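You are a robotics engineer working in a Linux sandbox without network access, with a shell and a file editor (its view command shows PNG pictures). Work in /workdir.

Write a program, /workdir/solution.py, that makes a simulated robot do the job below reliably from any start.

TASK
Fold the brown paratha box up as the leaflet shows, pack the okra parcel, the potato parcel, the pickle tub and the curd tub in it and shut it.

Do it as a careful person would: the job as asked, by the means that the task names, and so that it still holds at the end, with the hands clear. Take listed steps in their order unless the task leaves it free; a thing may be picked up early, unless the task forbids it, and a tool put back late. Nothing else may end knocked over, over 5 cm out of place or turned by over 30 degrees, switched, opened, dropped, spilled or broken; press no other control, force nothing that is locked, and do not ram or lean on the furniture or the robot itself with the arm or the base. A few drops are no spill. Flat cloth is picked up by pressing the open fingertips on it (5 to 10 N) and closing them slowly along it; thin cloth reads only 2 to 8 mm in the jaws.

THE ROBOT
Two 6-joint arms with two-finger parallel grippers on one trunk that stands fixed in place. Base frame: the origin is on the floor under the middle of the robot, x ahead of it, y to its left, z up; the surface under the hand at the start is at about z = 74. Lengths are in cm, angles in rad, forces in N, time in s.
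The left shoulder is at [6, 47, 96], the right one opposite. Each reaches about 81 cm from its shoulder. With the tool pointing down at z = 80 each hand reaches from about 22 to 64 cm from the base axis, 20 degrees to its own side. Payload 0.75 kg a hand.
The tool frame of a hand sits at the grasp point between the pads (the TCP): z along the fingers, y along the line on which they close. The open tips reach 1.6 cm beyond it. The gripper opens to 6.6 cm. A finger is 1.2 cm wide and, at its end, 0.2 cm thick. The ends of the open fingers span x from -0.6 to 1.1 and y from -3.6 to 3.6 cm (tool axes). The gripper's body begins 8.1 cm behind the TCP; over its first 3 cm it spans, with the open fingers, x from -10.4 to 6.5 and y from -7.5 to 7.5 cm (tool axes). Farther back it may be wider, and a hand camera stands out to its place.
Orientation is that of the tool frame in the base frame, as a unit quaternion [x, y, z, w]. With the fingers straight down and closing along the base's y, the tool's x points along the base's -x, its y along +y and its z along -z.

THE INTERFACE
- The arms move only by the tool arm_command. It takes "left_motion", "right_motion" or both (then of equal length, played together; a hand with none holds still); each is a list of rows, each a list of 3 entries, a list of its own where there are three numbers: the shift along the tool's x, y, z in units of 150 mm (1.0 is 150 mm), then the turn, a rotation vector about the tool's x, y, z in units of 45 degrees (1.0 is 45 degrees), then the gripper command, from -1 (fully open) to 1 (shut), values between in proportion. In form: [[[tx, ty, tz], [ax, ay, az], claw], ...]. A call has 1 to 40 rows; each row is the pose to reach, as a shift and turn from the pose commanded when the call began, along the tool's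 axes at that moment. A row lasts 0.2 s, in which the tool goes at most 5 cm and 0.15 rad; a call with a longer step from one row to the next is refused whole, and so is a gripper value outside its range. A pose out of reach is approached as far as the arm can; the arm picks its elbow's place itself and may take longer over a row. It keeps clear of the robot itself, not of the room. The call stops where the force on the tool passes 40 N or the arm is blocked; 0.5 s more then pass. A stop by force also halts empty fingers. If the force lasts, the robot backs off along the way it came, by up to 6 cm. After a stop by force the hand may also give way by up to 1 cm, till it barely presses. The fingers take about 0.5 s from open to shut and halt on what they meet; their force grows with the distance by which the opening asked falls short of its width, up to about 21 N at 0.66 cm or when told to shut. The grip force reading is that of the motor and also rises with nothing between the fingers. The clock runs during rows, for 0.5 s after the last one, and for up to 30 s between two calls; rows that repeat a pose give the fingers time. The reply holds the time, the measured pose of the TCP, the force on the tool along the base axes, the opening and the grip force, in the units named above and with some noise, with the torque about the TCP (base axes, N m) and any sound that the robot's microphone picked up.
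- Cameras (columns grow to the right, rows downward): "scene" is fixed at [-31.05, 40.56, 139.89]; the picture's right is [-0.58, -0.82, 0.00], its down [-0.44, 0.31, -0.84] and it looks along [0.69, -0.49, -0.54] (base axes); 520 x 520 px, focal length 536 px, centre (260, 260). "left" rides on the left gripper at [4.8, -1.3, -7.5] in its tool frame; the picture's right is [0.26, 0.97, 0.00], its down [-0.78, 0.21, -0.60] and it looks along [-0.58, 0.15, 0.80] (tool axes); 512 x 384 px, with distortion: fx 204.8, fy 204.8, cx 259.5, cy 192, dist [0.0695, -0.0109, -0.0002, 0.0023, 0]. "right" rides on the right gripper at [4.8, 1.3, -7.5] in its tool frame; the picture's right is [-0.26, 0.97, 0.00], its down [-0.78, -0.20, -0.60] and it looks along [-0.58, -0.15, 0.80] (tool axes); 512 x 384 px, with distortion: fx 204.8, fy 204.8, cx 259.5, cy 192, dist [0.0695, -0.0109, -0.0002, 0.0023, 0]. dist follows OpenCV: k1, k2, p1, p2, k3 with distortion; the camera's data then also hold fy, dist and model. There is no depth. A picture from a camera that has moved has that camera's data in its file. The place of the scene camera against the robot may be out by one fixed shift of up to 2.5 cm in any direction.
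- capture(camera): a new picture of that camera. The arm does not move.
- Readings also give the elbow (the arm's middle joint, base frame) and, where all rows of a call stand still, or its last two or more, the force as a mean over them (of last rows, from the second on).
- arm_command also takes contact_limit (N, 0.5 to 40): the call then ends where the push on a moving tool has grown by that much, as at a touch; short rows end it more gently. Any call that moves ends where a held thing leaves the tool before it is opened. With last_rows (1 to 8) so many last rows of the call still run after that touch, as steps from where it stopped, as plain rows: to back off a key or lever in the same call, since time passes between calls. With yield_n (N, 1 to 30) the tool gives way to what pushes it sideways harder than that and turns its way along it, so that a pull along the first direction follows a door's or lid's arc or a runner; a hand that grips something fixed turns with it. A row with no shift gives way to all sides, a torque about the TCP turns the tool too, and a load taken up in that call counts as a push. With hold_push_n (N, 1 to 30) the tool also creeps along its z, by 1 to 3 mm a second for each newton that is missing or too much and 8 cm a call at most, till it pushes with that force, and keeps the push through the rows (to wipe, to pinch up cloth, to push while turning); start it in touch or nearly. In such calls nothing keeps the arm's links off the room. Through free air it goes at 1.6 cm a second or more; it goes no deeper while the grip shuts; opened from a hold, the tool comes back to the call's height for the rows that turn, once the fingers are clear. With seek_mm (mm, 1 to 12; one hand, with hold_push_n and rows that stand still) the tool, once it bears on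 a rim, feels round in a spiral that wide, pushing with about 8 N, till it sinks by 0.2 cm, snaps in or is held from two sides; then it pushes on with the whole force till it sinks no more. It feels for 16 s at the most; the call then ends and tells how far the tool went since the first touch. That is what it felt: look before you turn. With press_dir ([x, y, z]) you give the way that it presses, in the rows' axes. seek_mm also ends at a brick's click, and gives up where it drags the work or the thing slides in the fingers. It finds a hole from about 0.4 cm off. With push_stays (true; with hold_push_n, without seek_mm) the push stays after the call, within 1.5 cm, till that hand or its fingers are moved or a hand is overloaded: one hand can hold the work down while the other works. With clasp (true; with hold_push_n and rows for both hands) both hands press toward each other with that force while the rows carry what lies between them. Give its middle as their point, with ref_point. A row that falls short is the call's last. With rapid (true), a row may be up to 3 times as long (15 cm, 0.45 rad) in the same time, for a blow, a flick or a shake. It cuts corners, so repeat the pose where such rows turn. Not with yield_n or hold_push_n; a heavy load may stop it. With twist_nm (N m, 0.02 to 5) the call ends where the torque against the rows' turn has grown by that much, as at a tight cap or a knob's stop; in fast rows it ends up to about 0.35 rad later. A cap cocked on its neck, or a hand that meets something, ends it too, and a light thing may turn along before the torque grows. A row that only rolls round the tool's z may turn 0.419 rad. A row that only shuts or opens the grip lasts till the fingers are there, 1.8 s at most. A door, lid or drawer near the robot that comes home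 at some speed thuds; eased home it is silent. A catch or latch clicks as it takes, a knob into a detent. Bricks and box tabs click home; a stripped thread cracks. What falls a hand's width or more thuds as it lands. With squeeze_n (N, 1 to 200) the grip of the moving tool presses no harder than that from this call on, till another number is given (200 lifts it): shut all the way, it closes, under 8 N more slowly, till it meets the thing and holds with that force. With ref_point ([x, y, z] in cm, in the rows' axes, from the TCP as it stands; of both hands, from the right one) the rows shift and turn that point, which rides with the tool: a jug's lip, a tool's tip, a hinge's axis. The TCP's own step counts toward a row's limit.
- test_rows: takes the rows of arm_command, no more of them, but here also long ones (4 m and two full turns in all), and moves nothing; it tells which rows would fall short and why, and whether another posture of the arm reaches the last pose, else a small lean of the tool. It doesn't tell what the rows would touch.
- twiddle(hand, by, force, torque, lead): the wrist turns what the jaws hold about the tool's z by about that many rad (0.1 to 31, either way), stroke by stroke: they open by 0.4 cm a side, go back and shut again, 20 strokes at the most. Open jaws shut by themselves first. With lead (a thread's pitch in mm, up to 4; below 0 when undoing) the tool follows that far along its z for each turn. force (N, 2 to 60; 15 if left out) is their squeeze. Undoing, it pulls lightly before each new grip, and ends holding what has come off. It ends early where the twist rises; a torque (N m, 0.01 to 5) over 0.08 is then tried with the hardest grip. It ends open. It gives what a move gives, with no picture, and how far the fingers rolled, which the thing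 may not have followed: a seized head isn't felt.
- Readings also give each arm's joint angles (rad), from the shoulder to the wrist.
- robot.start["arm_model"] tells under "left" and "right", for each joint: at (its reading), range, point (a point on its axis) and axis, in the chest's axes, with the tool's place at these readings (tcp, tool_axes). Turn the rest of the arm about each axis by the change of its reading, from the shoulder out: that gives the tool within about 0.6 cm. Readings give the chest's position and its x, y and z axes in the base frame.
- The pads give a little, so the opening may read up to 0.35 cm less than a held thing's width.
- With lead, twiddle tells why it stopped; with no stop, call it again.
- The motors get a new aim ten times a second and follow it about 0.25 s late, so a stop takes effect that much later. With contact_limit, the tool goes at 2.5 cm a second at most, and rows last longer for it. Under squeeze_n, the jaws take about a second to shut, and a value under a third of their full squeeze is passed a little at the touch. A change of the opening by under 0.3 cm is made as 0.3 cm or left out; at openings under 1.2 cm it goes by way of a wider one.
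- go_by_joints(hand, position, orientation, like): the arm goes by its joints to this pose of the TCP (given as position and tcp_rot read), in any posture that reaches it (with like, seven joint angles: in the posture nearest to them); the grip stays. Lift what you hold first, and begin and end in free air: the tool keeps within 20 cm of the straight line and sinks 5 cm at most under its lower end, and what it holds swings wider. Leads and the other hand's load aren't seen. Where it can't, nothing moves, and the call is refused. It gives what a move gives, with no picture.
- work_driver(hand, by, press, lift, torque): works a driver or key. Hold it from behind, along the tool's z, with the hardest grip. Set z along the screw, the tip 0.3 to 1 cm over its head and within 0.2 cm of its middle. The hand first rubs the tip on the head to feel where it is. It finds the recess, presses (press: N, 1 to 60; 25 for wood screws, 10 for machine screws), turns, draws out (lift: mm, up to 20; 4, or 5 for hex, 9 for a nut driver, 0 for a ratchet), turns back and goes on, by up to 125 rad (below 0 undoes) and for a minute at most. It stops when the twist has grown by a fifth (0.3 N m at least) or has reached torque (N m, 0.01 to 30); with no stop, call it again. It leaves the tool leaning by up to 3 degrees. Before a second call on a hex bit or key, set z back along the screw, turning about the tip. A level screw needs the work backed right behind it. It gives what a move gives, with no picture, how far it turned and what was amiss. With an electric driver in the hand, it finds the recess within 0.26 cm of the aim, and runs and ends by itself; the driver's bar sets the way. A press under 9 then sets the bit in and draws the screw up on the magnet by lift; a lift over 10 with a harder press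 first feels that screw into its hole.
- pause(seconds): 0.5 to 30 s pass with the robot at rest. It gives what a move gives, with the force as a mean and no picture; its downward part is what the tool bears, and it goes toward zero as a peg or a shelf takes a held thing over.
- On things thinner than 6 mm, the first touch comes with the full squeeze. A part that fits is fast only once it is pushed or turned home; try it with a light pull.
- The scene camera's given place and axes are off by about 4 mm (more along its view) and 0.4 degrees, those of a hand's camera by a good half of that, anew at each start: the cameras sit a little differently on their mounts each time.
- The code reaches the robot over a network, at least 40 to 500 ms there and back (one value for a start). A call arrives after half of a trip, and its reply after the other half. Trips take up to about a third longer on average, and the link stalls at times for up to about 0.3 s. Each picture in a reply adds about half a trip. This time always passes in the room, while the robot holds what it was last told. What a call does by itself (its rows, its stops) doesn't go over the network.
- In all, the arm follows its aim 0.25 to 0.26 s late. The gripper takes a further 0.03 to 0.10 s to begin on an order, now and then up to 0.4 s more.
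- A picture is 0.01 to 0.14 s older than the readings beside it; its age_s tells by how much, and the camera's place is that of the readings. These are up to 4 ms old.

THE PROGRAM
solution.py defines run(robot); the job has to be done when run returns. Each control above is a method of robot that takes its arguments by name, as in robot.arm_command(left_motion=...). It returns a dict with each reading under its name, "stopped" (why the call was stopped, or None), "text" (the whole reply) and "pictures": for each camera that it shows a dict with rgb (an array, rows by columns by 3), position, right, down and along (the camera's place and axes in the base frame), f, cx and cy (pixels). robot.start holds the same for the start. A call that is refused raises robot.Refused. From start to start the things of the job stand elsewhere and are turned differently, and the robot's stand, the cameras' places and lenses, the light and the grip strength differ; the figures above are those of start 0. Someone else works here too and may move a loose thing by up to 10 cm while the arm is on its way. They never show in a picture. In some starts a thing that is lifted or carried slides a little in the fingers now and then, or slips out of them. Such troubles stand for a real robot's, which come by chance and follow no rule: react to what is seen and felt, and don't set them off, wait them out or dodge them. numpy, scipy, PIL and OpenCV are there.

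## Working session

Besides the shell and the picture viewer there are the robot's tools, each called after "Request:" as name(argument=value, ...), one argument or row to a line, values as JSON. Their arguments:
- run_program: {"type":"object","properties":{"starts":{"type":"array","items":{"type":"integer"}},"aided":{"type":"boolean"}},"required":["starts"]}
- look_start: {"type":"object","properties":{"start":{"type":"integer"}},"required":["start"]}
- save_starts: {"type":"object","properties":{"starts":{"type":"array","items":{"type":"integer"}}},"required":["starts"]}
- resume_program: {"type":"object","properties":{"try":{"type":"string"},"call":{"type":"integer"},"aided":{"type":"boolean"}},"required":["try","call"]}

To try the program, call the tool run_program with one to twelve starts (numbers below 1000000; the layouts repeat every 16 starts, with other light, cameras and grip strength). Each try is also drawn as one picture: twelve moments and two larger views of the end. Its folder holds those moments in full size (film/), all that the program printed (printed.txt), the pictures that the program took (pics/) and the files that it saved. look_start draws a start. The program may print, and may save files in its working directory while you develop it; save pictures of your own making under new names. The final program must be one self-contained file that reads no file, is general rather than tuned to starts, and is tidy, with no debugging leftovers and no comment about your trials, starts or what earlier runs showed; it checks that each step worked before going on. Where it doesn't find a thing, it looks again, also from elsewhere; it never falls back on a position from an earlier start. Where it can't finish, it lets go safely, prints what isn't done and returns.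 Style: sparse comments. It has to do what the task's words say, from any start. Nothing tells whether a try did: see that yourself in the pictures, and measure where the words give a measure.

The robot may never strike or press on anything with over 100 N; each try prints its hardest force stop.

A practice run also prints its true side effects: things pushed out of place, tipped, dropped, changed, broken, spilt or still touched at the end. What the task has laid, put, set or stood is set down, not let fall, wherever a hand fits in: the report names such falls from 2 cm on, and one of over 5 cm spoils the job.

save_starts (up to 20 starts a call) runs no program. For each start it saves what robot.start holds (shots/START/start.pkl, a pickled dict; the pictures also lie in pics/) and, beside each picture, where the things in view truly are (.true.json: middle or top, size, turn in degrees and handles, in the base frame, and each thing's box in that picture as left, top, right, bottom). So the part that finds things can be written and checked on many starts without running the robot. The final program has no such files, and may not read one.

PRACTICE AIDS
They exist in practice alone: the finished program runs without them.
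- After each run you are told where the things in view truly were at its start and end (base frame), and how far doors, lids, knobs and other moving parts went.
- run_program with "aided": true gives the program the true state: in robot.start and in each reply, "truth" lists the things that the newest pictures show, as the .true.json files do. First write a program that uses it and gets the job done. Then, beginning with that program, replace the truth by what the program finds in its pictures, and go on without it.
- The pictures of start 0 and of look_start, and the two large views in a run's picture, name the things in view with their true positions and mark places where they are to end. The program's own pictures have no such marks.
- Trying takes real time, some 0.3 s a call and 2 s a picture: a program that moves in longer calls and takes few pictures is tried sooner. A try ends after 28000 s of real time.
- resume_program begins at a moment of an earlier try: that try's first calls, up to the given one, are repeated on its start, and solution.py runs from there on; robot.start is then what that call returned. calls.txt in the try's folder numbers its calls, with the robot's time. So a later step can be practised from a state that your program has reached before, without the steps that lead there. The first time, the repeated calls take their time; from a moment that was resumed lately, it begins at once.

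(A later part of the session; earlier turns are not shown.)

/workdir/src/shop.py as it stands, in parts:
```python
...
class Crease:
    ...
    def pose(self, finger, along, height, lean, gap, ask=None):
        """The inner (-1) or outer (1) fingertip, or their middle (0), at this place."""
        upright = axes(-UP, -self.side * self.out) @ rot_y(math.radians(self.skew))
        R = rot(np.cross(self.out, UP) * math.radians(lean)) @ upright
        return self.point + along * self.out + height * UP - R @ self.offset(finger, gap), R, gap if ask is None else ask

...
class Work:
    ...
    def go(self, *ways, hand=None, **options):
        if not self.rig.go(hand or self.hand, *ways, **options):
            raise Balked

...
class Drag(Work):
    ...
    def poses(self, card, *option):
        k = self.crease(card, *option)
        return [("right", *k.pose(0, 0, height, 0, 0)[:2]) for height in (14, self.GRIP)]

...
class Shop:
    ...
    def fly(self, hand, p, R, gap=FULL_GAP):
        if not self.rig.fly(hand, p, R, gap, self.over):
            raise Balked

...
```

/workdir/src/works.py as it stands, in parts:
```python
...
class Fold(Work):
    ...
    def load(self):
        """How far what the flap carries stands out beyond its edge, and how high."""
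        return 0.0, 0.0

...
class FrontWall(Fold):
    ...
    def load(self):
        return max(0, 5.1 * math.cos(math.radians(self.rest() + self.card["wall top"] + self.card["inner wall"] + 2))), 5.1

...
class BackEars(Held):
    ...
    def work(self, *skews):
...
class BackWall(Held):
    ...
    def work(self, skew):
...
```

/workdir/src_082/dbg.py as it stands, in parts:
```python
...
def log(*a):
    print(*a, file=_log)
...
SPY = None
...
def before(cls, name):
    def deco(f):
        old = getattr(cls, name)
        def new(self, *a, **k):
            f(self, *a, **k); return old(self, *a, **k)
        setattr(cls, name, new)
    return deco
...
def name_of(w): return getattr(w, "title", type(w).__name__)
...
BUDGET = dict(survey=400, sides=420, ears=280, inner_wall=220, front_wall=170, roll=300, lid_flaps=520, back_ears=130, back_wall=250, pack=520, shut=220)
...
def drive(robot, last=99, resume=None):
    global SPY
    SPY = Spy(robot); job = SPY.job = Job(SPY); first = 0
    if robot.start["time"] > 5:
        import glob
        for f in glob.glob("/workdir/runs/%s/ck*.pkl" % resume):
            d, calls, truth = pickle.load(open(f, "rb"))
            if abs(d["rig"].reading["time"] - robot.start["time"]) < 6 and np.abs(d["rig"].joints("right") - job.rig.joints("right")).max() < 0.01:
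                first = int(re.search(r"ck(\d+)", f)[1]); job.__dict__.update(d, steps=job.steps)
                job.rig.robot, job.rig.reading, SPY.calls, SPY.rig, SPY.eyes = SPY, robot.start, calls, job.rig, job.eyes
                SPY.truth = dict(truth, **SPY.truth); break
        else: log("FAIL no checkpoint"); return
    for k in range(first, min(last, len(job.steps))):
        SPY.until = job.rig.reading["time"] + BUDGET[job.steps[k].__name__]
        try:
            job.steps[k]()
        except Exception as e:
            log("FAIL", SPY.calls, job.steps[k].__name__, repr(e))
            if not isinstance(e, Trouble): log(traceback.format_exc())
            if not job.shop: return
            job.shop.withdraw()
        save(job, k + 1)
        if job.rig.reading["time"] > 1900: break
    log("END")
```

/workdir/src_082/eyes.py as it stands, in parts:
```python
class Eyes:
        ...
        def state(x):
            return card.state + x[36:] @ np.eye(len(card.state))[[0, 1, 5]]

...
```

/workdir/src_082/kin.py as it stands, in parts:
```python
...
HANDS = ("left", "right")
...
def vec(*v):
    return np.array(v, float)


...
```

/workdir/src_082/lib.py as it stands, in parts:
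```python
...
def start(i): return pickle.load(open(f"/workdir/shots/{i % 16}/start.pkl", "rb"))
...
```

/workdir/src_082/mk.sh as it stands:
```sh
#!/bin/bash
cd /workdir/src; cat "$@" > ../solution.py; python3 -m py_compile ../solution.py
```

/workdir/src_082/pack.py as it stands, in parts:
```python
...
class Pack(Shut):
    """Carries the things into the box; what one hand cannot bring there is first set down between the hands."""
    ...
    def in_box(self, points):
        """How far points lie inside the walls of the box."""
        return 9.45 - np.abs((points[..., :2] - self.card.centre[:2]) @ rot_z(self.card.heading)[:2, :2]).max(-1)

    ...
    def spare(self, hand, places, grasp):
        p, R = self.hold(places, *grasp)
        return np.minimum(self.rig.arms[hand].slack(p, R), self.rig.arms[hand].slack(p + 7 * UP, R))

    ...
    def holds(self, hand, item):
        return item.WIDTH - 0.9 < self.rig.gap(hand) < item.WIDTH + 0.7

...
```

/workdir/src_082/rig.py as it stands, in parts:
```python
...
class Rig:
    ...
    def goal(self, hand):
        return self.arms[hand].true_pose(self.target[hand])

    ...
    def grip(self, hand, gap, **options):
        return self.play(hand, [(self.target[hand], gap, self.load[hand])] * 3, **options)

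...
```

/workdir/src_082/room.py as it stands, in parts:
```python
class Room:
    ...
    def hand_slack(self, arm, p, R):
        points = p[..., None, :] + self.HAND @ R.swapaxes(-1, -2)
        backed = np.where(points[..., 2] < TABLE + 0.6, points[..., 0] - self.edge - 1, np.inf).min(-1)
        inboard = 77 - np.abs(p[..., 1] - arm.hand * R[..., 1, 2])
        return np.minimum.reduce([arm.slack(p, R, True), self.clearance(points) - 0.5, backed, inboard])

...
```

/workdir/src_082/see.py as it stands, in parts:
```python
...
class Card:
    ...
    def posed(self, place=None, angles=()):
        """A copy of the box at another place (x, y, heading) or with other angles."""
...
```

```bash
cd /workdir/src; grep -n "def \|^class " see.py eyes.py items.py | cut -c1-110; sed -n '/    def track/,/^class /p' see.py | head -90
```

```text
see.py:3:def box_panels():
see.py:5:    def both(*half):
see.py:18:        def mirrored(*points):
see.py:31:class Card:
see.py:37:    def __init__(self):
see.py:61:    def index(self, name):
see.py:64:    def __getitem__(self, name):
see.py:67:    def __setitem__(self, name, angle):
see.py:71:    def centre(self):
see.py:75:    def heading(self):
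see.py:78:    def at(self, x, y, z=0.0):
see.py:81:    def towards(self, x, y, z=0.0):
see.py:85:    def place(self):
see.py:88:    def posed(self, place=None, angles=()):
see.py:97:    def rim(self):
see.py:100:    def frames(self, state=None):
see.py:108:    def placed(self, panel, points, state=None):
see.py:112:    def hidden(self, points, eye, state):
see.py:120:    def outline_in(self, view, state, least=0.5):
see.py:132:    def score(self, view, state):
see.py:144:    def matches(self, view, state, window):
see.py:154:    def misfit(self, view, state, which, goal, normals):
see.py:157:    def refine(self, views, state, spread, windows, first=None):
see.py:176:    def search(self, views, state, turn, reach):
see.py:196:    def hunt(self, view, state):
see.py:212:    def merit(self, views, state):
see.py:217:    def scan(self, views, state, name, low, high):
see.py:222:    def track(self, views, unsure):
see.py:230:        def settle(start):
see.py:253:class View:
see.py:258:    def __init__(self, picture, arm, tints):
see.py:294:    def overlook(self, points):
see.py:301:    def slim(self):
see.py:305:    def place(self, error=None):
see.py:308:    def project(self, points):
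see.py:312:    def cast(self, pixels, height):
see.py:319:    def sample(image, pixels):
see.py:322:    def card_at(self, points):
see.py:326:    def edge_maps(self, count):
see.py:335:    def edge_profile(self, pixels, normals, offsets):
eyes.py:3:class Eyes:
eyes.py:8:    def __init__(self, rig):
eyes.py:12:    def view(self, hand):
eyes.py:18:    def facing(p, target, roll):
eyes.py:22:    def find_blank(self):
eyes.py:27:    def stations(self, hand, count, variant):
eyes.py:48:    def sighting(self, view):
eyes.py:57:    def adjust(self, sightings):
eyes.py:62:        def state(x):
eyes.py:65:        def misfit(x):
eyes.py:80:    def calibrate(self):
items.py:3:class Top:
items.py:6:    def __init__(self, view, middle, half, cell):
items.py:15:    def tinted(self, red, yellow, within):
items.py:18:    def stencil(self, heading):
items.py:23:    def within(self, margin):
items.py:26:    def mean(self, image, weights):
items.py:30:class Item:
items.py:33:    def __init__(self, name, slot):
items.py:36:    def outline(self, places, *margins):
items.py:41:    def apart(self, points):
items.py:46:    def match(self, view, middle, half, cell, headings):
items.py:53:    def spot(self, view, near, reach):
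items.py:60:class Parcel(Item):
items.py:63:    def __init__(self, name, slot, tint):
items.py:67:    def features(self, top):
items.py:71:    def likeness(top, label, foil, u, v):
items.py:77:class Tub(Item):
items.py:81:class Pickle(Tub):
items.py:83:    def features(top):
items.py:87:    def likeness(top, red, seen, u, v):
items.py:92:class Curd(Tub):
items.py:93:    def features(self, top):
items.py:105:    def likeness(top, ink, white, outline, u, v):
items.py:111:def order():
    def track(self, views, unsure):
        """Updates the state from pictures; `unsure` gives the range of each hinge that has been worked on.
        Returns the share of the edges in the last picture that were found."""
        spread = np.r_[3, 3, 0, 0, 0, 0.2, np.full(len(self.hinges), 0.03)]
        spread[[self.index(name) for name in self.locked]] = 0
        spread[[self.index(name) for name in unsure]] = 0.12
        placing, results = spread * (np.arange(len(spread)) < 6), []

        def settle(start):
            if any(np.abs(start - result[3]).max() < 0.1 for result in results):
                return
            state = start
            for _ in range(2 if unsure else 1):
                for name, (low, high) in unsure.items():
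                    state = self.scan(views, state, name, low, high)
                first = np.where(np.abs(state - self.state) < 0.2, self.state, state)
                state, _, share = self.refine(views, state, spread, (7, 4, 3, 2), first)
            results.append((self.merit(views, state), share, state, start))

        for windows in ((7, 5), (20, 14, 9, 5)):
            settle(self.refine(views, self.state, placing, windows)[0])
        if max(result[:2] for result in results)[1] < 0.93:
            settle(self.refine(views, self.search(views[-1:], self.state, 30, 13), placing, (14, 9, 5))[0])
            found = [self.refine(views, state, placing, (7, 5))[0] for state in self.hunt(views[-1], self.state)]
            for state in sorted(found, key=lambda state: -self.merit(views, state))[:2]:
                settle(state)
        state = max(results, key=lambda result: result[0])[2]
        self.state, _, share = self.refine(views[-1:], state, placing / 10, (3, 2))
        return share


class View:
```

```bash
cd /workdir/src; cat > probes/upset.py <<'EOF'

RND = random.Random(0)
def kick(): 
    a, d = RND.uniform(0, 6.28), RND.uniform(5, 10)
    return vec(d * math.cos(a), d * math.sin(a), RND.uniform(-0.2, 0.2))
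@before(Shop, "hover")
def _(shop, work, option):
    if RND.random() < 0.045 and shop.rig.reading["time"] > 100:
        for _ in range(20):
            d = kick(); hand, p, R = work.poses(shop.card.posed(shop.card.place + d), *option)[0]
            if shop.room.hand_slack(shop.rig.arms[hand], p, R) > 0.5:
                shop.card.state[[0, 1, 5]] += d; shop.views = []
                log("KICK", SPY.calls, name_of(work), d); return
KICKED = set()
@before(Pack, "route")
def _(w, item):
    if item.name not in KICKED and RND.random() < 0.3:
        for _ in range(20):
            d = kick(); q = item.place + (d[0], d[1], 0, 2 * d[2])
            if max(w.spare(h, q + item.TURNS[:, None] * (0, 0, 0, 1), (0, 0)).max() for h in HANDS) > 0.5 and w.in_box(q[:3]) < -6:
                KICKED.add(item.name); item.place = q; log("KICK", SPY.calls, item.name, d); return
_bring = Pack.bring
DROPPED = []
def bring(w, hand, item, p, R):
    rig = w.rig
    if not DROPPED and RND.random() < 0.3 and w.holds(hand, item):
        DROPPED.append(item); p0, R0 = rig.goal(hand); s = RND.choice((0, 0.3, 0.6, 1.0))
        rig.go(hand, (vec(*p0[:2], p[2] + 4.9), R0), within=0.3, carrying=True)
        if s: rig.fly(hand, vec(*(p0 + s * (p - p0))[:2], p[2] + (4.9 if s < 0.5 else 7.5)), R0 if s < 0.5 else R, 0, p[2] + 7.5, carrying=True)
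        log("DROP", SPY.calls, item.name, s, rig.pose(hand)[0])
        rig.grip(hand, 6.6); rig.grip(hand, 0)
        return False
    return _bring(w, hand, item, p, R)
Pack.bring = bring
for _k in BUDGET: BUDGET[_k] *= 2.5
def run(robot):
    RND.seed(int(1e5 * robot.start["right_position"][0]) + int(100 * robot.start["right_ft_force"][0]) + int(robot.start["pictures"]["scene"]["rgb"].sum()) % 1000)
    drive(robot)
EOF
sed -i 's/reading\["time"\] > 1900/reading["time"] > 2800/' dbg.py
./mk.sh kin.py rig.py see.py eyes.py room.py shop.py works.py items.py pack.py job.py dbg.py probes/upset.py; python3 -c "
import pickle; s=pickle.load(open('/workdir/shots/3/start.pkl','rb')); print(type(s['pictures']['scene']['rgb']))"
```

```text
<class 'numpy.ndarray'>
```

Request:
run_program(
  starts=[115,131,147,163,130,146,162,135,151,129,145,143],
  aided=true,
)

```text
start 115: the program ran to its end; ended at 1585 s after 994 calls; force stops 7, the hardest at 40 N; side effects: ob paratha1 was dropped, not set down; potato parcel was let fall 8 cm into its place; picture: runs/083_start115/film.png
truly, at the start (base frame, cm): brown paratha box middle [36.3, -29.7, 74.1], turned -166.0 degrees; okra parcel middle [37.1, 1.5, 75.6], turned 24.0 degrees; brown paratha box inside top [36.4, -29.8, 74.2], turned -166.0 degrees; potato parcel middle [43.2, 4.3, 75.6], turned 26.0 degrees; pickle tub middle [31.7, 12.6, 75.8], turned 25.0 degrees; curd tub middle [38.3, 15.6, 75.8], turned 25.0 degrees; order tray middle [38.1, 7.3, 74.6], turned 25.0 degrees; brown paratha box left side middle [48.2, -26.8, 74.1], turned to 0.0 degrees (shut 90.0, open 0.0); leaflet middle [65.5, -32.9, 87.3], turned -85.0 degrees; brown paratha box left back ear middle [51.1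, -39.0, 74.1], turned to 0.0 degrees (shut 90.0, open 0.0); brown paratha box back wall middle [39.3, -41.9, 74.1], turned to -0.0 degrees (shut 90.0, open 0.0); brown paratha box inner wall middle [32.1, -12.0, 74.1], turned to 0.0 degrees (shut 90.0, open 0.0); brown paratha box left front ear middle [45.2, -14.5, 74.1], turned to -0.0 degrees (shut 90.0, open 0.0); brown paratha box front wall middle [33.4, -17.4, 74.1], turned to -0.0 degrees (shut 90.0, open 0.0); brown paratha box wall top middle [32.7, -14.7, 74.1], turned to -0.0 degrees (shut 90.0, open 0.0); brown paratha box right side middle [24.5, -32.5, 74.1], turned to 0.0 degrees (shut 90.0, open 0.0)
truly, at the end (base frame, cm): brown paratha box middle [33.2, -26.8, 74.1], turned -161.0 degrees; brown paratha box inside top [33.2, -26.9, 74.2], turned -161.0 degrees; brown paratha box right back ear middle [29.9, -38.2, 76.7], turned to 89.5 degrees (shut 90.0, open 0.0); brown paratha box back wall middle [36.5, -36.3, 76.7], turned to 87.7 degrees (shut 90.0, open 0.0); brown paratha box right lid wing middle [24.8, -29.9, 77.3], turned to 99.5 degrees (shut 90.0, open 0.0); brown paratha box lid middle [33.4, -27.3, 79.3], turned to 92.1 degrees (shut 90.0, open 0.0); brown paratha box right side middle [24.1, -29.9, 76.7], turned to 89.2 degrees (shut 90.0, open 0.0); brown paratha box left side middle [42.3, -23.6, 76.7], turned to 89.3 degrees (shut 90.0, open 0.0); brown paratha box wall top middle [30.0, -17.6, 79.3], turned to 86.2 degrees (shut 90.0, open 0.0); brown paratha box lid flap middle [30.2, -18.1, 77.2], turned to 87.7 degrees (shut 90.0, open 0.0); order tray middle [38.1, 7.6, 74.6], turned 24.0 degrees; brown paratha box front wall middle [29.9, -17.3, 76.7], turned to 89.5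 degrees (shut 90.0, open 0.0); leaflet middle [65.5, -32.9, 87.3], turned -85.0 degrees
truly, parts that move: brown paratha box left side turns from 90 (shut) to 0 (open) degrees: 0 at the start, 0 to 150.4 on the way, 89.3 at the end; brown paratha box left back ear turns from 90 (shut) to 0 (open) degrees: 0 at the start, -27.7 to 172 on the way, 89.5 at the end; brown paratha box back wall turns from 90 (shut) to 0 (open) degrees: -0 at the start, -1.5 to 90.5 on the way, 87.7 at the end; brown paratha box inner wall turns from 90 (shut) to 0 (open) degrees: 0 at the start, 0 to 148.2 on the way, 93 at the end; brown paratha box left front ear turns from 90 (shut) to 0 (open) degrees: -0 at the start, -27.7 to 137.4 on the way, 89.6 at the end; brown paratha box front wall turns from 90 (shut) to 0 (open) degrees: -0 at the start, -3.1 to 91.1 on the way, 89.5 at the end; brown paratha box wall top turns from 90 (shut) to 0 (open) degrees: -0 at the start, -0.5 to 88.9 on the way, 86.2 at the end; brown paratha box right side turns from 90 (shut) to 0 (open) degrees: 0 at the start, 0 to 164.6 on the way, 89.2 at the end

start 131: the program ran to its end; ended at 1386 s after 860 calls; force stops 1, the hardest at 40 N; side effects: none; picture: runs/083_start131/film.png
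truly, at the start (base frame, cm): brown paratha box middle [36.4, -29.6, 74.1], turned -166.0 degrees; okra parcel middle [37.1, 1.5, 75.6], turned 24.0 degrees; brown paratha box inside top [36.4, -29.8, 74.2], turned -166.0 degrees; potato parcel middle [43.2, 4.3, 75.6], turned 26.0 degrees; pickle tub middle [31.7, 12.6, 75.8], turned 25.0 degrees; curd tub middle [38.3, 15.6, 75.8], turned 25.0 degrees; brown paratha box front wall middle [33.4, -17.4, 74.1], turned to -0.0 degrees (shut 90.0, open 0.0); order tray middle [38.1, 7.3, 74.6], turned 25.0 degrees; brown paratha box wall top middle [32.7, -14.7, 74.1], turned to -0.0 degrees (shut 90.0, open 0.0); brown paratha box inner wall middle [32.1, -11.9, 74.1], turned to 0.0 degrees (shut 90.0, open 0.0); brown paratha box right side middle [24.5, -32.5, 74.1], turned to 0.0 degrees (shut 90.0, open 0.0); brown paratha box right front ear middle [21.6, -20.2, 74.1], turned to -0.0 degrees (shut 90.0, open 0.0); brown paratha box left side middle [48.2, -26.8, 74.1], turned to 0.0 degrees (shut 90.0, open 0.0); brown paratha box left front ear middle [45.2, -14.5, 74.1], turned to -0.0 degrees (shut 90.0, open 0.0); brown paratha box back wall middle [39.3, -41.9, 74.1], turned to -0.0 degrees (shut 90.0, open 0.0); brown paratha box right back ear middle [27.4, -44.6, 74.1], turned to 0.0 degrees (shut 90.0, open 0.0)
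truly, at the end (base frame, cm): brown paratha box inside top [30.5, -21.7, 74.2], turned -155.0 degrees; brown paratha box back wall middle [34.7, -30.7, 76.7], turned to 87.8 degrees (shut 90.0, open 0.0); okra tiffin tier middle [37.3, 62.5, 76.4], turned -90.0 degrees; brown paratha box right lid wing middle [22.5, -25.6, 77.1], turned to 97.9 degrees (shut 90.0, open 0.0); brown paratha box right side middle [21.8, -25.7, 76.7], turned to 89.3 degrees (shut 90.0, open 0.0); brown paratha box lid middle [30.7, -22.1, 79.2], turned to 92.9 degrees (shut 90.0, open 0.0); tiffin lid middle [49.6, 60.5, 75.3], turned -90.0 degrees; order tray middle [38.1, 7.3, 74.6], turned 25.0 degrees; brown paratha box left side middle [39.2, -17.5, 76.7], turned to 89.3 degrees (shut 90.0, open 0.0); leaflet middle [65.5, -32.9, 87.3], turned -85.0 degrees; tiffin handle middle [59.6, 58.5, 76.4], turned -90.0 degrees
truly, parts that move: brown paratha box front wall turns from 90 (shut) to 0 (open) degrees: -0 at the start, -2.7 to 90.5 on the way, 89.5 at the end; brown paratha box wall top turns from 90 (shut) to 0 (open) degrees: -0 at the start, -1.2 to 87.5 on the way, 85.4 at the end; brown paratha box inner wall turns from 90 (shut) to 0 (open) degrees: 0 at the start, -0.1 to 152.3 on the way, 93.8 at the end; brown paratha box right side turns from 90 (shut) to 0 (open) degrees: 0 at the start, 0 to 164.4 on the way, 89.3 at the end; brown paratha box right front ear turns from 90 (shut) to 0 (open) degrees: -0 at the start, -76.3 to 122 on the way, 89.6 at the end; brown paratha box left side turns from 90 (shut) to 0 (open) degrees: 0 at the start, 0 to 166.5 on the way, 89.3 at the end; brown paratha box left front ear turns from 90 (shut) to 0 (open) degrees: -0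 at the start, -80.4 to 131.4 on the way, 89.6 at the end; brown paratha box back wall turns from 90 (shut) to 0 (open) degrees: -0 at the start, -0.9 to 90.5 on the way, 87.8 at the end

start 147: the program ran to its end; ended at 1744 s after 1109 calls; force stops 2, the hardest at 40 N; side effects: ob curd was dropped, not set down; curd tub was let fall 7 cm into its place; picture: runs/083_start147/film.png
truly, at the start (base frame, cm): brown paratha box middle [36.3, -29.7, 74.1], turned -166.0 degrees; okra parcel middle [37.1, 1.5, 75.6], turned 24.0 degrees; brown paratha box inside top [36.4, -29.8, 74.2], turned -166.0 degrees; potato parcel middle [43.2, 4.3, 75.6], turned 26.0 degrees; pickle tub middle [31.7, 12.6, 75.8], turned 25.0 degrees; curd tub middle [38.3, 15.6, 75.8], turned 25.0 degrees; order tray middle [38.1, 7.3, 74.6], turned 25.0 degrees; brown paratha box left side middle [48.2, -26.8, 74.1], turned to 0.0 degrees (shut 90.0, open 0.0); brown paratha box front wall middle [33.4, -17.4, 74.1], turned to -0.0 degrees (shut 90.0, open 0.0); brown paratha box left front ear middle [45.2, -14.5, 74.1], turned to -0.0 degrees (shut 90.0, open 0.0); brown paratha box wall top middle [32.7, -14.7, 74.1], turned to -0.0 degrees (shut 90.0, open 0.0); brown paratha box inner wall middle [32.1, -12.0, 74.1], turned to 0.0 degrees (shut 90.0, open 0.0); leaflet middle [65.5, -32.9, 87.3], turned -85.0 degrees; brown paratha box back wall middle [39.3, -41.9, 74.1], turned to -0.0 degrees (shut 90.0, open 0.0); brown paratha box left back ear middle [51.1, -39.0, 74.1], turned to 0.0 degrees (shut 90.0, open 0.0); brown paratha box right side middle [24.5, -32.5, 74.1], turned to 0.0 degrees (shut 90.0, open 0.0)
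truly, at the end (base frame, cm): brown paratha box inside top [31.3, -21.3, 74.2], turned -160.0 degrees; curd tub middle [32.2, -7.1, 75.4], turned 30.0 degrees; brown paratha box back wall middle [34.7, -30.6, 76.7], turned to 87.7 degrees (shut 90.0, open 0.0); brown paratha box right lid wing middle [22.7, -24.4, 77.1], turned to 93.9 degrees (shut 90.0, open 0.0); brown paratha box lid middle [31.4, -21.7, 79.2], turned to 92.7 degrees (shut 90.0, open 0.0); brown paratha box right side middle [22.2, -24.4, 76.7], turned to 89.3 degrees (shut 90.0, open 0.0); order tray middle [38.1, 7.7, 74.6], turned 24.0 degrees; brown paratha box left side middle [40.3, -17.9, 76.7], turned to 89.3 degrees (shut 90.0, open 0.0); leaflet middle [65.5, -32.9, 87.3], turned -85.0 degrees
truly, parts that move: brown paratha box left side turns from 90 (shut) to 0 (open) degrees: 0 at the start, 0 to 164.9 on the way, 89.3 at the end; brown paratha box front wall turns from 90 (shut) to 0 (open) degrees: -0 at the start, -2.8 to 90.5 on the way, 89.5 at the end; brown paratha box left front ear turns from 90 (shut) to 0 (open) degrees: -0 at the start, -76.5 to 128.9 on the way, 89.6 at the end; brown paratha box wall top turns from 90 (shut) to 0 (open) degrees: -0 at the start, -0.7 to 87.3 on the way, 84.6 at the end; brown paratha box inner wall turns from 90 (shut) to 0 (open) degrees: 0 at the start, -0.1 to 145.9 on the way, 94.6 at the end; brown paratha box back wall turns from 90 (shut) to 0 (open) degrees: -0 at the start, -1 to 90.5 on the way, 87.7 at the end; brown paratha box left back ear turns from 90 (shut) to 0 (open) degrees: 0 at the start, -82 to 172 on the way, 89.5 at the end; brown paratha box right side turns from 90 (shut) to 0 (open) degrees: 0 at the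 start, 0 to 160.9 on the way, 89.3 at the end

start 163: the program ran to its end; ended at 1766 s after 862 calls; force stops 0; side effects: none; picture: runs/083_start163/film.png
truly, at the start (base frame, cm): brown paratha box middle [36.3, -29.7, 74.1], turned -166.0 degrees; okra parcel middle [37.1, 1.5, 75.6], turned 24.0 degrees; brown paratha box inside top [36.4, -29.8, 74.2], turned -166.0 degrees; potato parcel middle [43.2, 4.3, 75.6], turned 26.0 degrees; pickle tub middle [31.7, 12.6, 75.8], turned 25.0 degrees; curd tub middle [38.3, 15.6, 75.8], turned 25.0 degrees; order tray middle [38.1, 7.3, 74.6], turned 25.0 degrees; brown paratha box left side middle [48.2, -26.8, 74.1], turned to 0.0 degrees (shut 90.0, open 0.0); brown paratha box front wall middle [33.4, -17.4, 74.1], turned to -0.0 degrees (shut 90.0, open 0.0); brown paratha box back wall middle [39.3, -41.9, 74.1], turned to -0.0 degrees (shut 90.0, open 0.0); brown paratha box left front ear middle [45.2, -14.5, 74.1], turned to -0.0 degrees (shut 90.0, open 0.0); brown paratha box wall top middle [32.7, -14.7, 74.1], turned to -0.0 degrees (shut 90.0, open 0.0); leaflet middle [65.5, -32.9, 87.3], turned -85.0 degrees; brown paratha box left back ear middle [51.1, -39.0, 74.1], turned to 0.0 degrees (shut 90.0, open 0.0); brown paratha box right side middle [24.5, -32.5, 74.1], turned to 0.0 degrees (shut 90.0, open 0.0); brown paratha box inner wall middle [32.1, -12.0, 74.1], turned to 0.0 degrees (shut 90.0, open 0.0)
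truly, at the end (base frame, cm): brown paratha box middle [30.6, -20.3, 74.1], turned -157.0 degrees; brown paratha box inside top [30.7, -20.4, 74.2], turned -157.0 degrees; brown paratha box right back ear middle [28.2, -32.0, 76.7], turned to 89.5 degrees (shut 90.0, open 0.0); brown paratha box back wall middle [34.6, -29.5, 76.7], turned to 87.7 degrees (shut 90.0, open 0.0); brown paratha box right lid wing middle [22.5, -24.0, 77.2], turned to 98.5 degrees (shut 90.0, open 0.0); brown paratha box lid middle [30.8, -20.8, 79.3], turned to 92.4 degrees (shut 90.0, open 0.0); brown paratha box right side middle [21.8, -24.1, 76.7], turned to 89.9 degrees (shut 90.0, open 0.0); order tray middle [38.1, 7.3, 74.6], turned 25.0 degrees; leaflet middle [65.5, -32.9, 87.3], turned -85.0 degrees; brown paratha box left side middle [39.4, -16.5, 76.7], turned to 89.5 degrees (shut 90.0, open 0.0)
truly, parts that move: brown paratha box left side turns from 90 (shut) to 0 (open) degrees: 0 at the start, 0 to 165.7 on the way, 89.5 at the end; brown paratha box front wall turns from 90 (shut) to 0 (open) degrees: -0 at the start, -1.2 to 90.5 on the way, 89.5 at the end; brown paratha box back wall turns from 90 (shut) to 0 (open) degrees: -0 at the start, -1.1 to 90.5 on the way, 87.7 at the end; brown paratha box left front ear turns from 90 (shut) to 0 (open) degrees: -0 at the start, -79 to 127.3 on the way, 89.6 at the end; brown paratha box wall top turns from 90 (shut) to 0 (open) degrees: -0 at the start, -0.6 to 87.5 on the way, 85.6 at the end; brown paratha box left back ear turns from 90 (shut) to 0 (open) degrees: 0 at the start, -81.9 to 172 on the way, 89.5 at the end; brown paratha box right side turns from 90 (shut) to 0 (open) degrees: 0 at the start, 0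 to 164.7 on the way, 89.9 at the end; brown paratha box inner wall turns from 90 (shut) to 0 (open) degrees: 0 at the start, -0.1 to 151 on the way, 93.6 at the end

start 130: the program ran to its end; ended at 1451 s after 860 calls; force stops 0; side effects: none; picture: runs/083_start130/film.png
truly, at the start (base frame, cm): brown paratha box middle [34.7, -37.1, 74.1], turned -177.0 degrees; okra parcel middle [44.2, 1.4, 75.6], turned 99.0 degrees; brown paratha box inside top [34.7, -37.2, 74.2], turned -177.0 degrees; potato parcel middle [43.0, 8.1, 75.6], turned 101.0 degrees; pickle tub middle [32.1, -1.0, 75.8], turned 100.0 degrees; curd tub middle [30.8, 6.1, 75.8], turned 100.0 degrees; brown paratha box front wall middle [34.0, -24.6, 74.1], turned to -0.0 degrees (shut 90.0, open 0.0); brown paratha box left front ear middle [46.2, -23.8, 74.1], turned to -0.0 degrees (shut 90.0, open 0.0); brown paratha box wall top middle [33.9, -21.7, 74.1], turned to -0.0 degrees (shut 90.0, open 0.0); brown paratha box inner wall middle [33.7, -18.9, 74.1], turned to -0.0 degrees (shut 90.0, open 0.0); brown paratha box left side middle [46.9, -36.5, 74.1], turned to 0.0 degrees (shut 90.0, open 0.0); leaflet middle [64.8, -30.0, 87.3], turned -89.0 degrees; brown paratha box right front ear middle [21.9, -25.2, 74.1], turned to -0.0 degrees (shut 90.0, open 0.0); order tray middle [38.9, 3.9, 74.6], turned 100.0 degrees; brown paratha box right side middle [22.5, -37.8, 74.1], turned to 0.0 degrees (shut 90.0, open 0.0); brown paratha box back wall middle [35.4, -49.7, 74.1], turned to -0.0 degrees (shut 90.0, open 0.0)
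truly, at the end (base frame, cm): brown paratha box inside top [34.8, -27.0, 74.2], turned -161.0 degrees; brown paratha box right back ear middle [31.5, -38.4, 76.7], turned to 89.6 degrees (shut 90.0, open 0.0); brown paratha box back wall middle [38.1, -36.4, 76.7], turned to 87.7 degrees (shut 90.0, open 0.0); brown paratha box right lid wing middle [26.4, -30.0, 77.2], turned to 98.5 degrees (shut 90.0, open 0.0); brown paratha box right side middle [25.7, -30.1, 76.7], turned to 89.3 degrees (shut 90.0, open 0.0); brown paratha box lid middle [35.0, -27.4, 79.2], turned to 92.5 degrees (shut 90.0, open 0.0); brown paratha box left side middle [43.9, -23.7, 76.7], turned to 89.6 degrees (shut 90.0, open 0.0); brown paratha box wall top middle [31.6, -17.7, 79.3], turned to 85.7 degrees (shut 90.0, open 0.0); brown paratha box lid flap middle [31.8, -18.3, 77.0], turned to 87.3 degrees (shut 90.0, open 0.0); brown paratha box front wall middle [31.5, -17.5, 76.7], turned to 89.5 degrees (shut 90.0, open 0.0); order tray middle [38.9, 4.0, 74.6], turned 100.0 degrees
truly, parts that move: brown paratha box front wall turns from 90 (shut) to 0 (open) degrees: -0 at the start, -0.2 to 90.5 on the way, 89.5 at the end; brown paratha box left front ear turns from 90 (shut) to 0 (open) degrees: -0 at the start, -78.7 to 128.1 on the way, 89.6 at the end; brown paratha box wall top turns from 90 (shut) to 0 (open) degrees: -0 at the start, -0.5 to 88 on the way, 85.7 at the end; brown paratha box inner wall turns from 90 (shut) to 0 (open) degrees: -0 at the start, -0.1 to 146.5 on the way, 93.5 at the end; brown paratha box left side turns from 90 (shut) to 0 (open) degrees: 0 at the start, 0 to 165.7 on the way, 89.6 at the end; brown paratha box right front ear turns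 from 90 (shut) to 0 (open) degrees: -0 at the start, -74.5 to 137.3 on the way, 89.6 at the end; brown paratha box right side turns from 90 (shut) to 0 (open) degrees: 0 at the start, 0 to 163.7 on the way, 89.3 at the end; brown paratha box back wall turns from 90 (shut) to 0 (open) degrees: -0 at the start, -1.5 to 87.7 on the way, 87.7 at the end

start 146: the program ran to its end; ended at 1348 s after 864 calls; force stops 1, the hardest at 40 N; side effects: none; picture: runs/083_start146/film.png
truly, at the start (base frame, cm): brown paratha box middle [34.7, -37.1, 74.1], turned -177.0 degrees; okra parcel middle [44.2, 1.4, 75.6], turned 99.0 degrees; brown paratha box inside top [34.7, -37.2, 74.2], turned -177.0 degrees; potato parcel middle [43.0, 8.1, 75.6], turned 101.0 degrees; pickle tub middle [32.1, -1.0, 75.8], turned 100.0 degrees; curd tub middle [30.8, 6.1, 75.8], turned 100.0 degrees; brown paratha box front wall middle [34.0, -24.6, 74.1], turned to -0.0 degrees (shut 90.0, open 0.0); brown paratha box left front ear middle [46.2, -23.8, 74.1], turned to -0.0 degrees (shut 90.0, open 0.0); order tray middle [38.9, 3.9, 74.6], turned 100.0 degrees; brown paratha box wall top middle [33.9, -21.7, 74.1], turned to -0.0 degrees (shut 90.0, open 0.0); brown paratha box left side middle [46.9, -36.5, 74.1], turned to 0.0 degrees (shut 90.0, open 0.0); brown paratha box inner wall middle [33.7, -18.9, 74.1], turned to -0.0 degrees (shut 90.0, open 0.0); leaflet middle [64.8, -30.0, 87.3], turned -89.0 degrees; brown paratha box right front ear middle [21.9, -25.2, 74.1], turned to -0.0 degrees (shut 90.0, open 0.0); brown paratha box right side middle [22.5, -37.8, 74.1], turned to 0.0 degrees (shut 90.0, open 0.0); brown paratha box back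 wall middle [35.4, -49.7, 74.1], turned to -0.0 degrees (shut 90.0, open 0.0)
truly, at the end (base frame, cm): brown paratha box back wall middle [34.7, -26.8, 76.7], turned to 87.8 degrees (shut 90.0, open 0.0); brown paratha box right lid wing middle [22.8, -20.6, 77.0], turned to 94.0 degrees (shut 90.0, open 0.0); brown paratha box right side middle [22.2, -20.6, 76.7], turned to 89.3 degrees (shut 90.0, open 0.0); brown paratha box lid middle [31.5, -17.8, 79.1], turned to 93.2 degrees (shut 90.0, open 0.0)
truly, parts that move: brown paratha box front wall turns from 90 (shut) to 0 (open) degrees: -0 at the start, -2.3 to 90.5 on the way, 89.5 at the end; brown paratha box left front ear turns from 90 (shut) to 0 (open) degrees: -0 at the start, -78.2 to 130 on the way, 89.6 at the end; brown paratha box wall top turns from 90 (shut) to 0 (open) degrees: -0 at the start, -0.4 to 88.1 on the way, 85.6 at the end; brown paratha box left side turns from 90 (shut) to 0 (open) degrees: 0 at the start, 0 to 165.3 on the way, 89.6 at the end; brown paratha box inner wall turns from 90 (shut) to 0 (open) degrees: -0 at the start, -0.1 to 153.8 on the way, 93.6 at the end; brown paratha box right front ear turns from 90 (shut) to 0 (open) degrees: -0 at the start, -75.5 to 124.7 on the way, 89.6 at the end; brown paratha box right side turns from 90 (shut) to 0 (open) degrees: 0 at the start, 0 to 164.2 on the way, 89.3 at the end; brown paratha box back wall turns from 90 (shut) to 0 (open) degrees: -0 at the start, -1.3 to 90.5 on the way, 87.8 at the end

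start 162: the program ran to its end; ended at 1556 s after 913 calls; force stops 1, the hardest at 40 N; side effects: none; picture: runs/083_start162/film.png
truly, at the start (base frame, cm): brown paratha box middle [34.7, -37.1, 74.1], turned -177.0 degrees; okra parcel middle [44.2, 1.4, 75.6], turned 99.0 degrees; brown paratha box inside top [34.7, -37.2, 74.2], turned -177.0 degrees; potato parcel middle [43.0, 8.1, 75.6], turned 101.0 degrees; pickle tub middle [32.1, -1.0, 75.8], turned 100.0 degrees; curd tub middle [30.8, 6.1, 75.8], turned 100.0 degrees; order tray middle [38.9, 3.9, 74.6], turned 100.0 degrees; brown paratha box front wall middle [34.0, -24.6, 74.1], turned to -0.0 degrees (shut 90.0, open 0.0); brown paratha box wall top middle [33.9, -21.7, 74.1], turned to -0.0 degrees (shut 90.0, open 0.0); brown paratha box inner wall middle [33.7, -18.9, 74.1], turned to -0.0 degrees (shut 90.0, open 0.0); brown paratha box left front ear middle [46.2, -23.8, 74.1], turned to -0.0 degrees (shut 90.0, open 0.0); brown paratha box left side middle [46.9, -36.5, 74.1], turned to 0.0 degrees (shut 90.0, open 0.0); leaflet middle [64.8, -30.0, 87.3], turned -89.0 degrees; brown paratha box right side middle [22.5, -37.8, 74.1], turned to 0.0 degrees (shut 90.0, open 0.0); brown paratha box back wall middle [35.4, -49.7, 74.1], turned to -0.0 degrees (shut 90.0, open 0.0); brown paratha box left back ear middle [47.6, -48.9, 74.1], turned to 0.0 degrees (shut 90.0, open 0.0)
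truly, at the end (base frame, cm): brown paratha box inside top [33.4, -22.8, 74.2], turned -162.0 degrees; brown paratha box right back ear middle [29.9, -34.1, 76.7], turned to 89.5 degrees (shut 90.0, open 0.0); brown paratha box back wall middle [36.5, -32.2, 76.7], turned to 87.8 degrees (shut 90.0, open 0.0); brown paratha box right lid wing middle [24.9, -25.7, 77.1], turned to 98.1 degrees (shut 90.0, open 0.0); brown paratha box right side middle [24.2, -25.7, 76.7], turned to 89.9 degrees (shut 90.0, open 0.0); brown paratha box lid middle [33.5, -23.2, 79.2], turned to 92.9 degrees (shut 90.0, open 0.0); brown paratha box left side middle [42.5, -19.6, 76.7], turned to 89.6 degrees (shut 90.0, open 0.0)
truly, parts that move: brown paratha box front wall turns from 90 (shut) to 0 (open) degrees: -0 at the start, -0.2 to 90.5 on the way, 89.5 at the end; brown paratha box wall top turns from 90 (shut) to 0 (open) degrees: -0 at the start, -0.1 to 88.2 on the way, 85.6 at the end; brown paratha box inner wall turns from 90 (shut) to 0 (open) degrees: -0 at the start, -0.1 to 154.3 on the way, 93.5 at the end; brown paratha box left front ear turns from 90 (shut) to 0 (open) degrees: -0 at the start, -77.2 to 131.8 on the way, 89.6 at the end; brown paratha box left side turns from 90 (shut) to 0 (open) degrees: 0 at the start, 0 to 165 on the way, 89.6 at the end; brown paratha box right side turns from 90 (shut) to 0 (open) degrees: 0 at the start, 0 to 165 on the way, 89.9 at the end; brown paratha box back wall turns from 90 (shut) to 0 (open) degrees: -0 at the start, -1.5 to 90.5 on the way, 87.8 at the end; brown paratha box left back ear turns from 90 (shut) to 0 (open) degrees: 0 at the start, -82 to 172 on the way, 89.5 at the end

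start 135: the program ran to its end; ended at 1548 s after 826 calls; force stops 0; side effects: none; picture: runs/083_start135/film.png
truly, at the start (base frame, cm): brown paratha box middle [33.8, -26.0, 74.1], turned 155.0 degrees; okra parcel middle [48.6, 15.3, 75.6], turned 179.0 degrees; brown paratha box inside top [33.8, -26.1, 74.2], turned 155.0 degrees; potato parcel middle [41.8, 15.3, 75.6], turned -179.0 degrees; pickle tub middle [48.7, 3.0, 75.8], turned 180.0 degrees; curd tub middle [41.5, 3.0, 75.8], turned 180.0 degrees; order tray middle [45.2, 10.5, 74.6], turned 180.0 degrees; brown paratha box right front ear middle [28.1, -9.4, 74.1], turned to -0.0 degrees (shut 90.0, open 0.0); brown paratha box right side middle [22.7, -20.9, 74.1], turned to 0.0 degrees (shut 90.0, open 0.0); brown paratha box front wall middle [39.1, -14.6, 74.1], turned to -0.0 degrees (shut 90.0, open 0.0); brown paratha box inner wall middle [41.5, -9.5, 74.1], turned to -0.0 degrees (shut 90.0, open 0.0); brown paratha box wall top middle [40.3, -12.0, 74.1], turned to -0.0 degrees (shut 90.0, open 0.0); brown paratha box right back ear middle [17.5, -32.2, 74.1], turned to 0.0 degrees (shut 90.0, open 0.0); brown paratha box left front ear middle [50.2, -19.6, 74.1], turned to -0.0 degrees (shut 90.0, open 0.0); brown paratha box back wall middle [28.6, -37.4, 74.1], turned to -0.0 degrees (shut 90.0, open 0.0); brown paratha box left side middle [44.9, -31.1, 74.1], turned to -0.0 degrees (shut 90.0, open 0.0)
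truly, at the end (base frame, cm): brown paratha box inside top [33.6, -21.2, 74.2], turned -159.0 degrees; brown paratha box right back ear middle [30.6, -32.7, 76.7], turned to 89.6 degrees (shut 90.0, open 0.0); brown paratha box back wall middle [37.1, -30.5, 76.7], turned to 87.8 degrees (shut 90.0, open 0.0); brown paratha box right lid wing middle [25.2, -24.5, 77.1], turned to 97.5 degrees (shut 90.0, open 0.0); brown paratha box right side middle [24.5, -24.6, 76.7], turned to 89.3 degrees (shut 90.0, open 0.0); brown paratha box lid middle [33.7, -21.6, 79.2], turned to 92.8 degrees (shut 90.0, open 0.0); okra tiffin tier middle [42.3, 62.5, 76.4], turned -90.0 degrees; order tray middle [45.2, 10.5, 74.6], turned 180.0 degrees; tiffin lid middle [54.6, 60.5, 75.3], turned -90.0 degrees; brown paratha box left side middle [42.5, -17.7, 76.7], turned to 89.3 degrees (shut 90.0, open 0.0)
truly, parts that move: brown paratha box right front ear turns from 90 (shut) to 0 (open) degrees: -0 at the start, -74.2 to 133.4 on the way, 89.6 at the end; brown paratha box right side turns from 90 (shut) to 0 (open) degrees: 0 at the start, 0 to 163.7 on the way, 89.3 at the end; brown paratha box front wall turns from 90 (shut) to 0 (open) degrees: -0 at the start, -3 to 90.5 on the way, 89.5 at the end; brown paratha box inner wall turns from 90 (shut) to 0 (open) degrees: -0 at the start, -0 to 152.1 on the way, 93.6 at the end; brown paratha box wall top turns from 90 (shut) to 0 (open) degrees: -0 at the start, -0.3 to 88.2 on the way, 85.6 at the end; brown paratha box right back ear turns from 90 (shut) to 0 (open) degrees: 0 at the start, -79 to 172 on the way, 89.6 at the end; brown paratha box left front ear turns from 90 (shut) to 0 (open) degrees: -0 at the start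, -79.4 to 133.7 on the way, 89.6 at the end; brown paratha box back wall turns from 90 (shut) to 0 (open) degrees: -0 at the start, -1.9 to 90.5 on the way, 87.8 at the end

start 151: the program ran to its end; ended at 1463 s after 850 calls; force stops 2, the hardest at 41 N; side effects: none; picture: runs/083_start151/film.png
truly, at the start (base frame, cm): brown paratha box middle [33.8, -26.0, 74.1], turned 155.0 degrees; okra parcel middle [48.6, 15.2, 75.6], turned 179.0 degrees; brown paratha box inside top [33.8, -26.1, 74.2], turned 155.0 degrees; potato parcel middle [41.8, 15.3, 75.6], turned -179.0 degrees; pickle tub middle [48.7, 2.9, 75.8], turned 180.0 degrees; curd tub middle [41.5, 3.0, 75.8], turned 180.0 degrees; order tray middle [45.2, 10.5, 74.6], turned 180.0 degrees; brown paratha box left side middle [44.9, -31.1, 74.1], turned to -0.0 degrees (shut 90.0, open 0.0); brown paratha box left front ear middle [50.2, -19.6, 74.1], turned to -0.0 degrees (shut 90.0, open 0.0); brown paratha box front wall middle [39.1, -14.6, 74.1], turned to -0.0 degrees (shut 90.0, open 0.0); brown paratha box wall top middle [40.3, -12.0, 74.1], turned to -0.0 degrees (shut 90.0, open 0.0); brown paratha box left back ear middle [39.6, -42.5, 74.1], turned to 0.0 degrees (shut 90.0, open 0.0); brown paratha box inner wall middle [41.5, -9.5, 74.1], turned to -0.0 degrees (shut 90.0, open 0.0); brown paratha box back wall middle [28.5, -37.4, 74.1], turned to -0.0 degrees (shut 90.0, open 0.0); brown paratha box right side middle [22.7, -20.9, 74.1], turned to 0.0 degrees (shut 90.0, open 0.0); leaflet middle [69.9, -34.3, 87.3], turned -98.0 degrees
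truly, at the end (base frame, cm): brown paratha box middle [33.4, -21.0, 74.1], turned -160.0 degrees; brown paratha box inside top [33.5, -21.1, 74.2], turned -160.0 degrees; brown paratha box right back ear middle [30.3, -32.5, 76.7], turned to 89.5 degrees (shut 90.0, open 0.0); brown paratha box back wall middle [36.9, -30.4, 76.7], turned to 87.7 degrees (shut 90.0, open 0.0); brown paratha box right lid wing middle [24.9, -24.2, 77.2], turned to 93.6 degrees (shut 90.0, open 0.0); brown paratha box right side middle [24.4, -24.3, 76.7], turned to 89.2 degrees (shut 90.0, open 0.0); brown paratha box lid middle [33.6, -21.5, 79.3], turned to 92.5 degrees (shut 90.0, open 0.0); order tray middle [45.2, 10.5, 74.6], turned 180.0 degrees; brown paratha box left side middle [42.5, -17.7, 76.7], turned to 89.3 degrees (shut 90.0, open 0.0)
truly, parts that move: brown paratha box left side turns from 90 (shut) to 0 (open) degrees: -0 at the start, -0 to 165.4 on the way, 89.3 at the end; brown paratha box left front ear turns from 90 (shut) to 0 (open) degrees: -0 at the start, -78.1 to 131.2 on the way, 89.6 at the end; brown paratha box front wall turns from 90 (shut) to 0 (open) degrees: -0 at the start, -3.3 to 90.5 on the way, 89.5 at the end; brown paratha box wall top turns from 90 (shut) to 0 (open) degrees: -0 at the start, -0.1 to 87.6 on the way, 85.9 at the end; brown paratha box left back ear turns from 90 (shut) to 0 (open) degrees: 0 at the start, -82 to 172 on the way, 89.5 at the end; brown paratha box inner wall turns from 90 (shut) to 0 (open) degrees: -0 at the start, -0.1 to 146.5 on the way, 93.3 at the end; brown paratha box back wall turns from 90 (shut) to 0 (open) degrees: -0 at the start, -1.5 to 90.5 on the way, 87.7 at the end; brown paratha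 box right side turns from 90 (shut) to 0 (open) degrees: 0 at the start, 0 to 155.1 on the way, 89.2 at the end

start 129: the program ran to its end; ended at 1608 s after 935 calls; force stops 4, the hardest at 51 N; side effects: ob curd was dropped, not set down; curd tub was let fall 5 cm into its place; picture: runs/083_start129/film.png
truly, at the start (base frame, cm): brown paratha box middle [32.5, -30.1, 74.1], turned -174.0 degrees; okra parcel middle [46.1, 9.2, 75.6], turned 133.0 degrees; brown paratha box inside top [32.6, -30.2, 74.2], turned -174.0 degrees; potato parcel middle [41.4, 14.1, 75.6], turned 135.0 degrees; pickle tub middle [37.4, 0.5, 75.8], turned 134.0 degrees; curd tub middle [32.4, 5.7, 75.8], turned 134.0 degrees; brown paratha box front wall middle [31.2, -17.6, 74.1], turned to -0.0 degrees (shut 90.0, open 0.0); order tray middle [40.3, 8.3, 74.6], turned 134.0 degrees; brown paratha box wall top middle [30.9, -14.8, 74.1], turned to -0.0 degrees (shut 90.0, open 0.0); brown paratha box left front ear middle [43.3, -16.3, 74.1], turned to -0.0 degrees (shut 90.0, open 0.0); brown paratha box inner wall middle [30.6, -12.0, 74.1], turned to -0.0 degrees (shut 90.0, open 0.0); brown paratha box left side middle [44.7, -28.8, 74.1], turned to 0.0 degrees (shut 90.0, open 0.0); brown paratha box right front ear middle [19.1, -18.8, 74.1], turned to -0.0 degrees (shut 90.0, open 0.0); brown paratha box right side middle [20.4, -31.4, 74.1], turned to 0.0 degrees (shut 90.0, open 0.0); brown paratha box back wall middle [33.9, -42.6, 74.1], turned to -0.0 degrees (shut 90.0, open 0.0); brown paratha box left back ear middle [45.9, -41.3, 74.1], turned to 0.0 degrees (shut 90.0, open 0.0)
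truly, at the end (base frame, cm): curd tub middle [30.9, -3.8, 76.2], turned -2.0 degrees; brown paratha box back wall middle [35.3, -27.6, 76.7], turned to 87.8 degrees (shut 90.0, open 0.0); okra tiffin tier middle [37.3, 62.5, 76.4], turned -90.0 degrees; brown paratha box right lid wing middle [23.7, -21.0, 76.9], turned to 96.6 degrees (shut 90.0, open 0.0); tiffin lid middle [49.6, 60.5, 75.3], turned -90.0 degrees; brown paratha box right side middle [23.1, -21.0, 76.7], turned to 89.4 degrees (shut 90.0, open 0.0); brown paratha box lid middle [32.4, -18.6, 79.0], turned to 93.7 degrees (shut 90.0, open 0.0); order tray middle [40.3, 8.4, 74.6], turned 134.0 degrees; leaflet middle [65.2, -33.4, 87.3], turned -88.0 degrees; tiffin handle middle [59.6, 58.5, 76.4], turned -90.0 degrees
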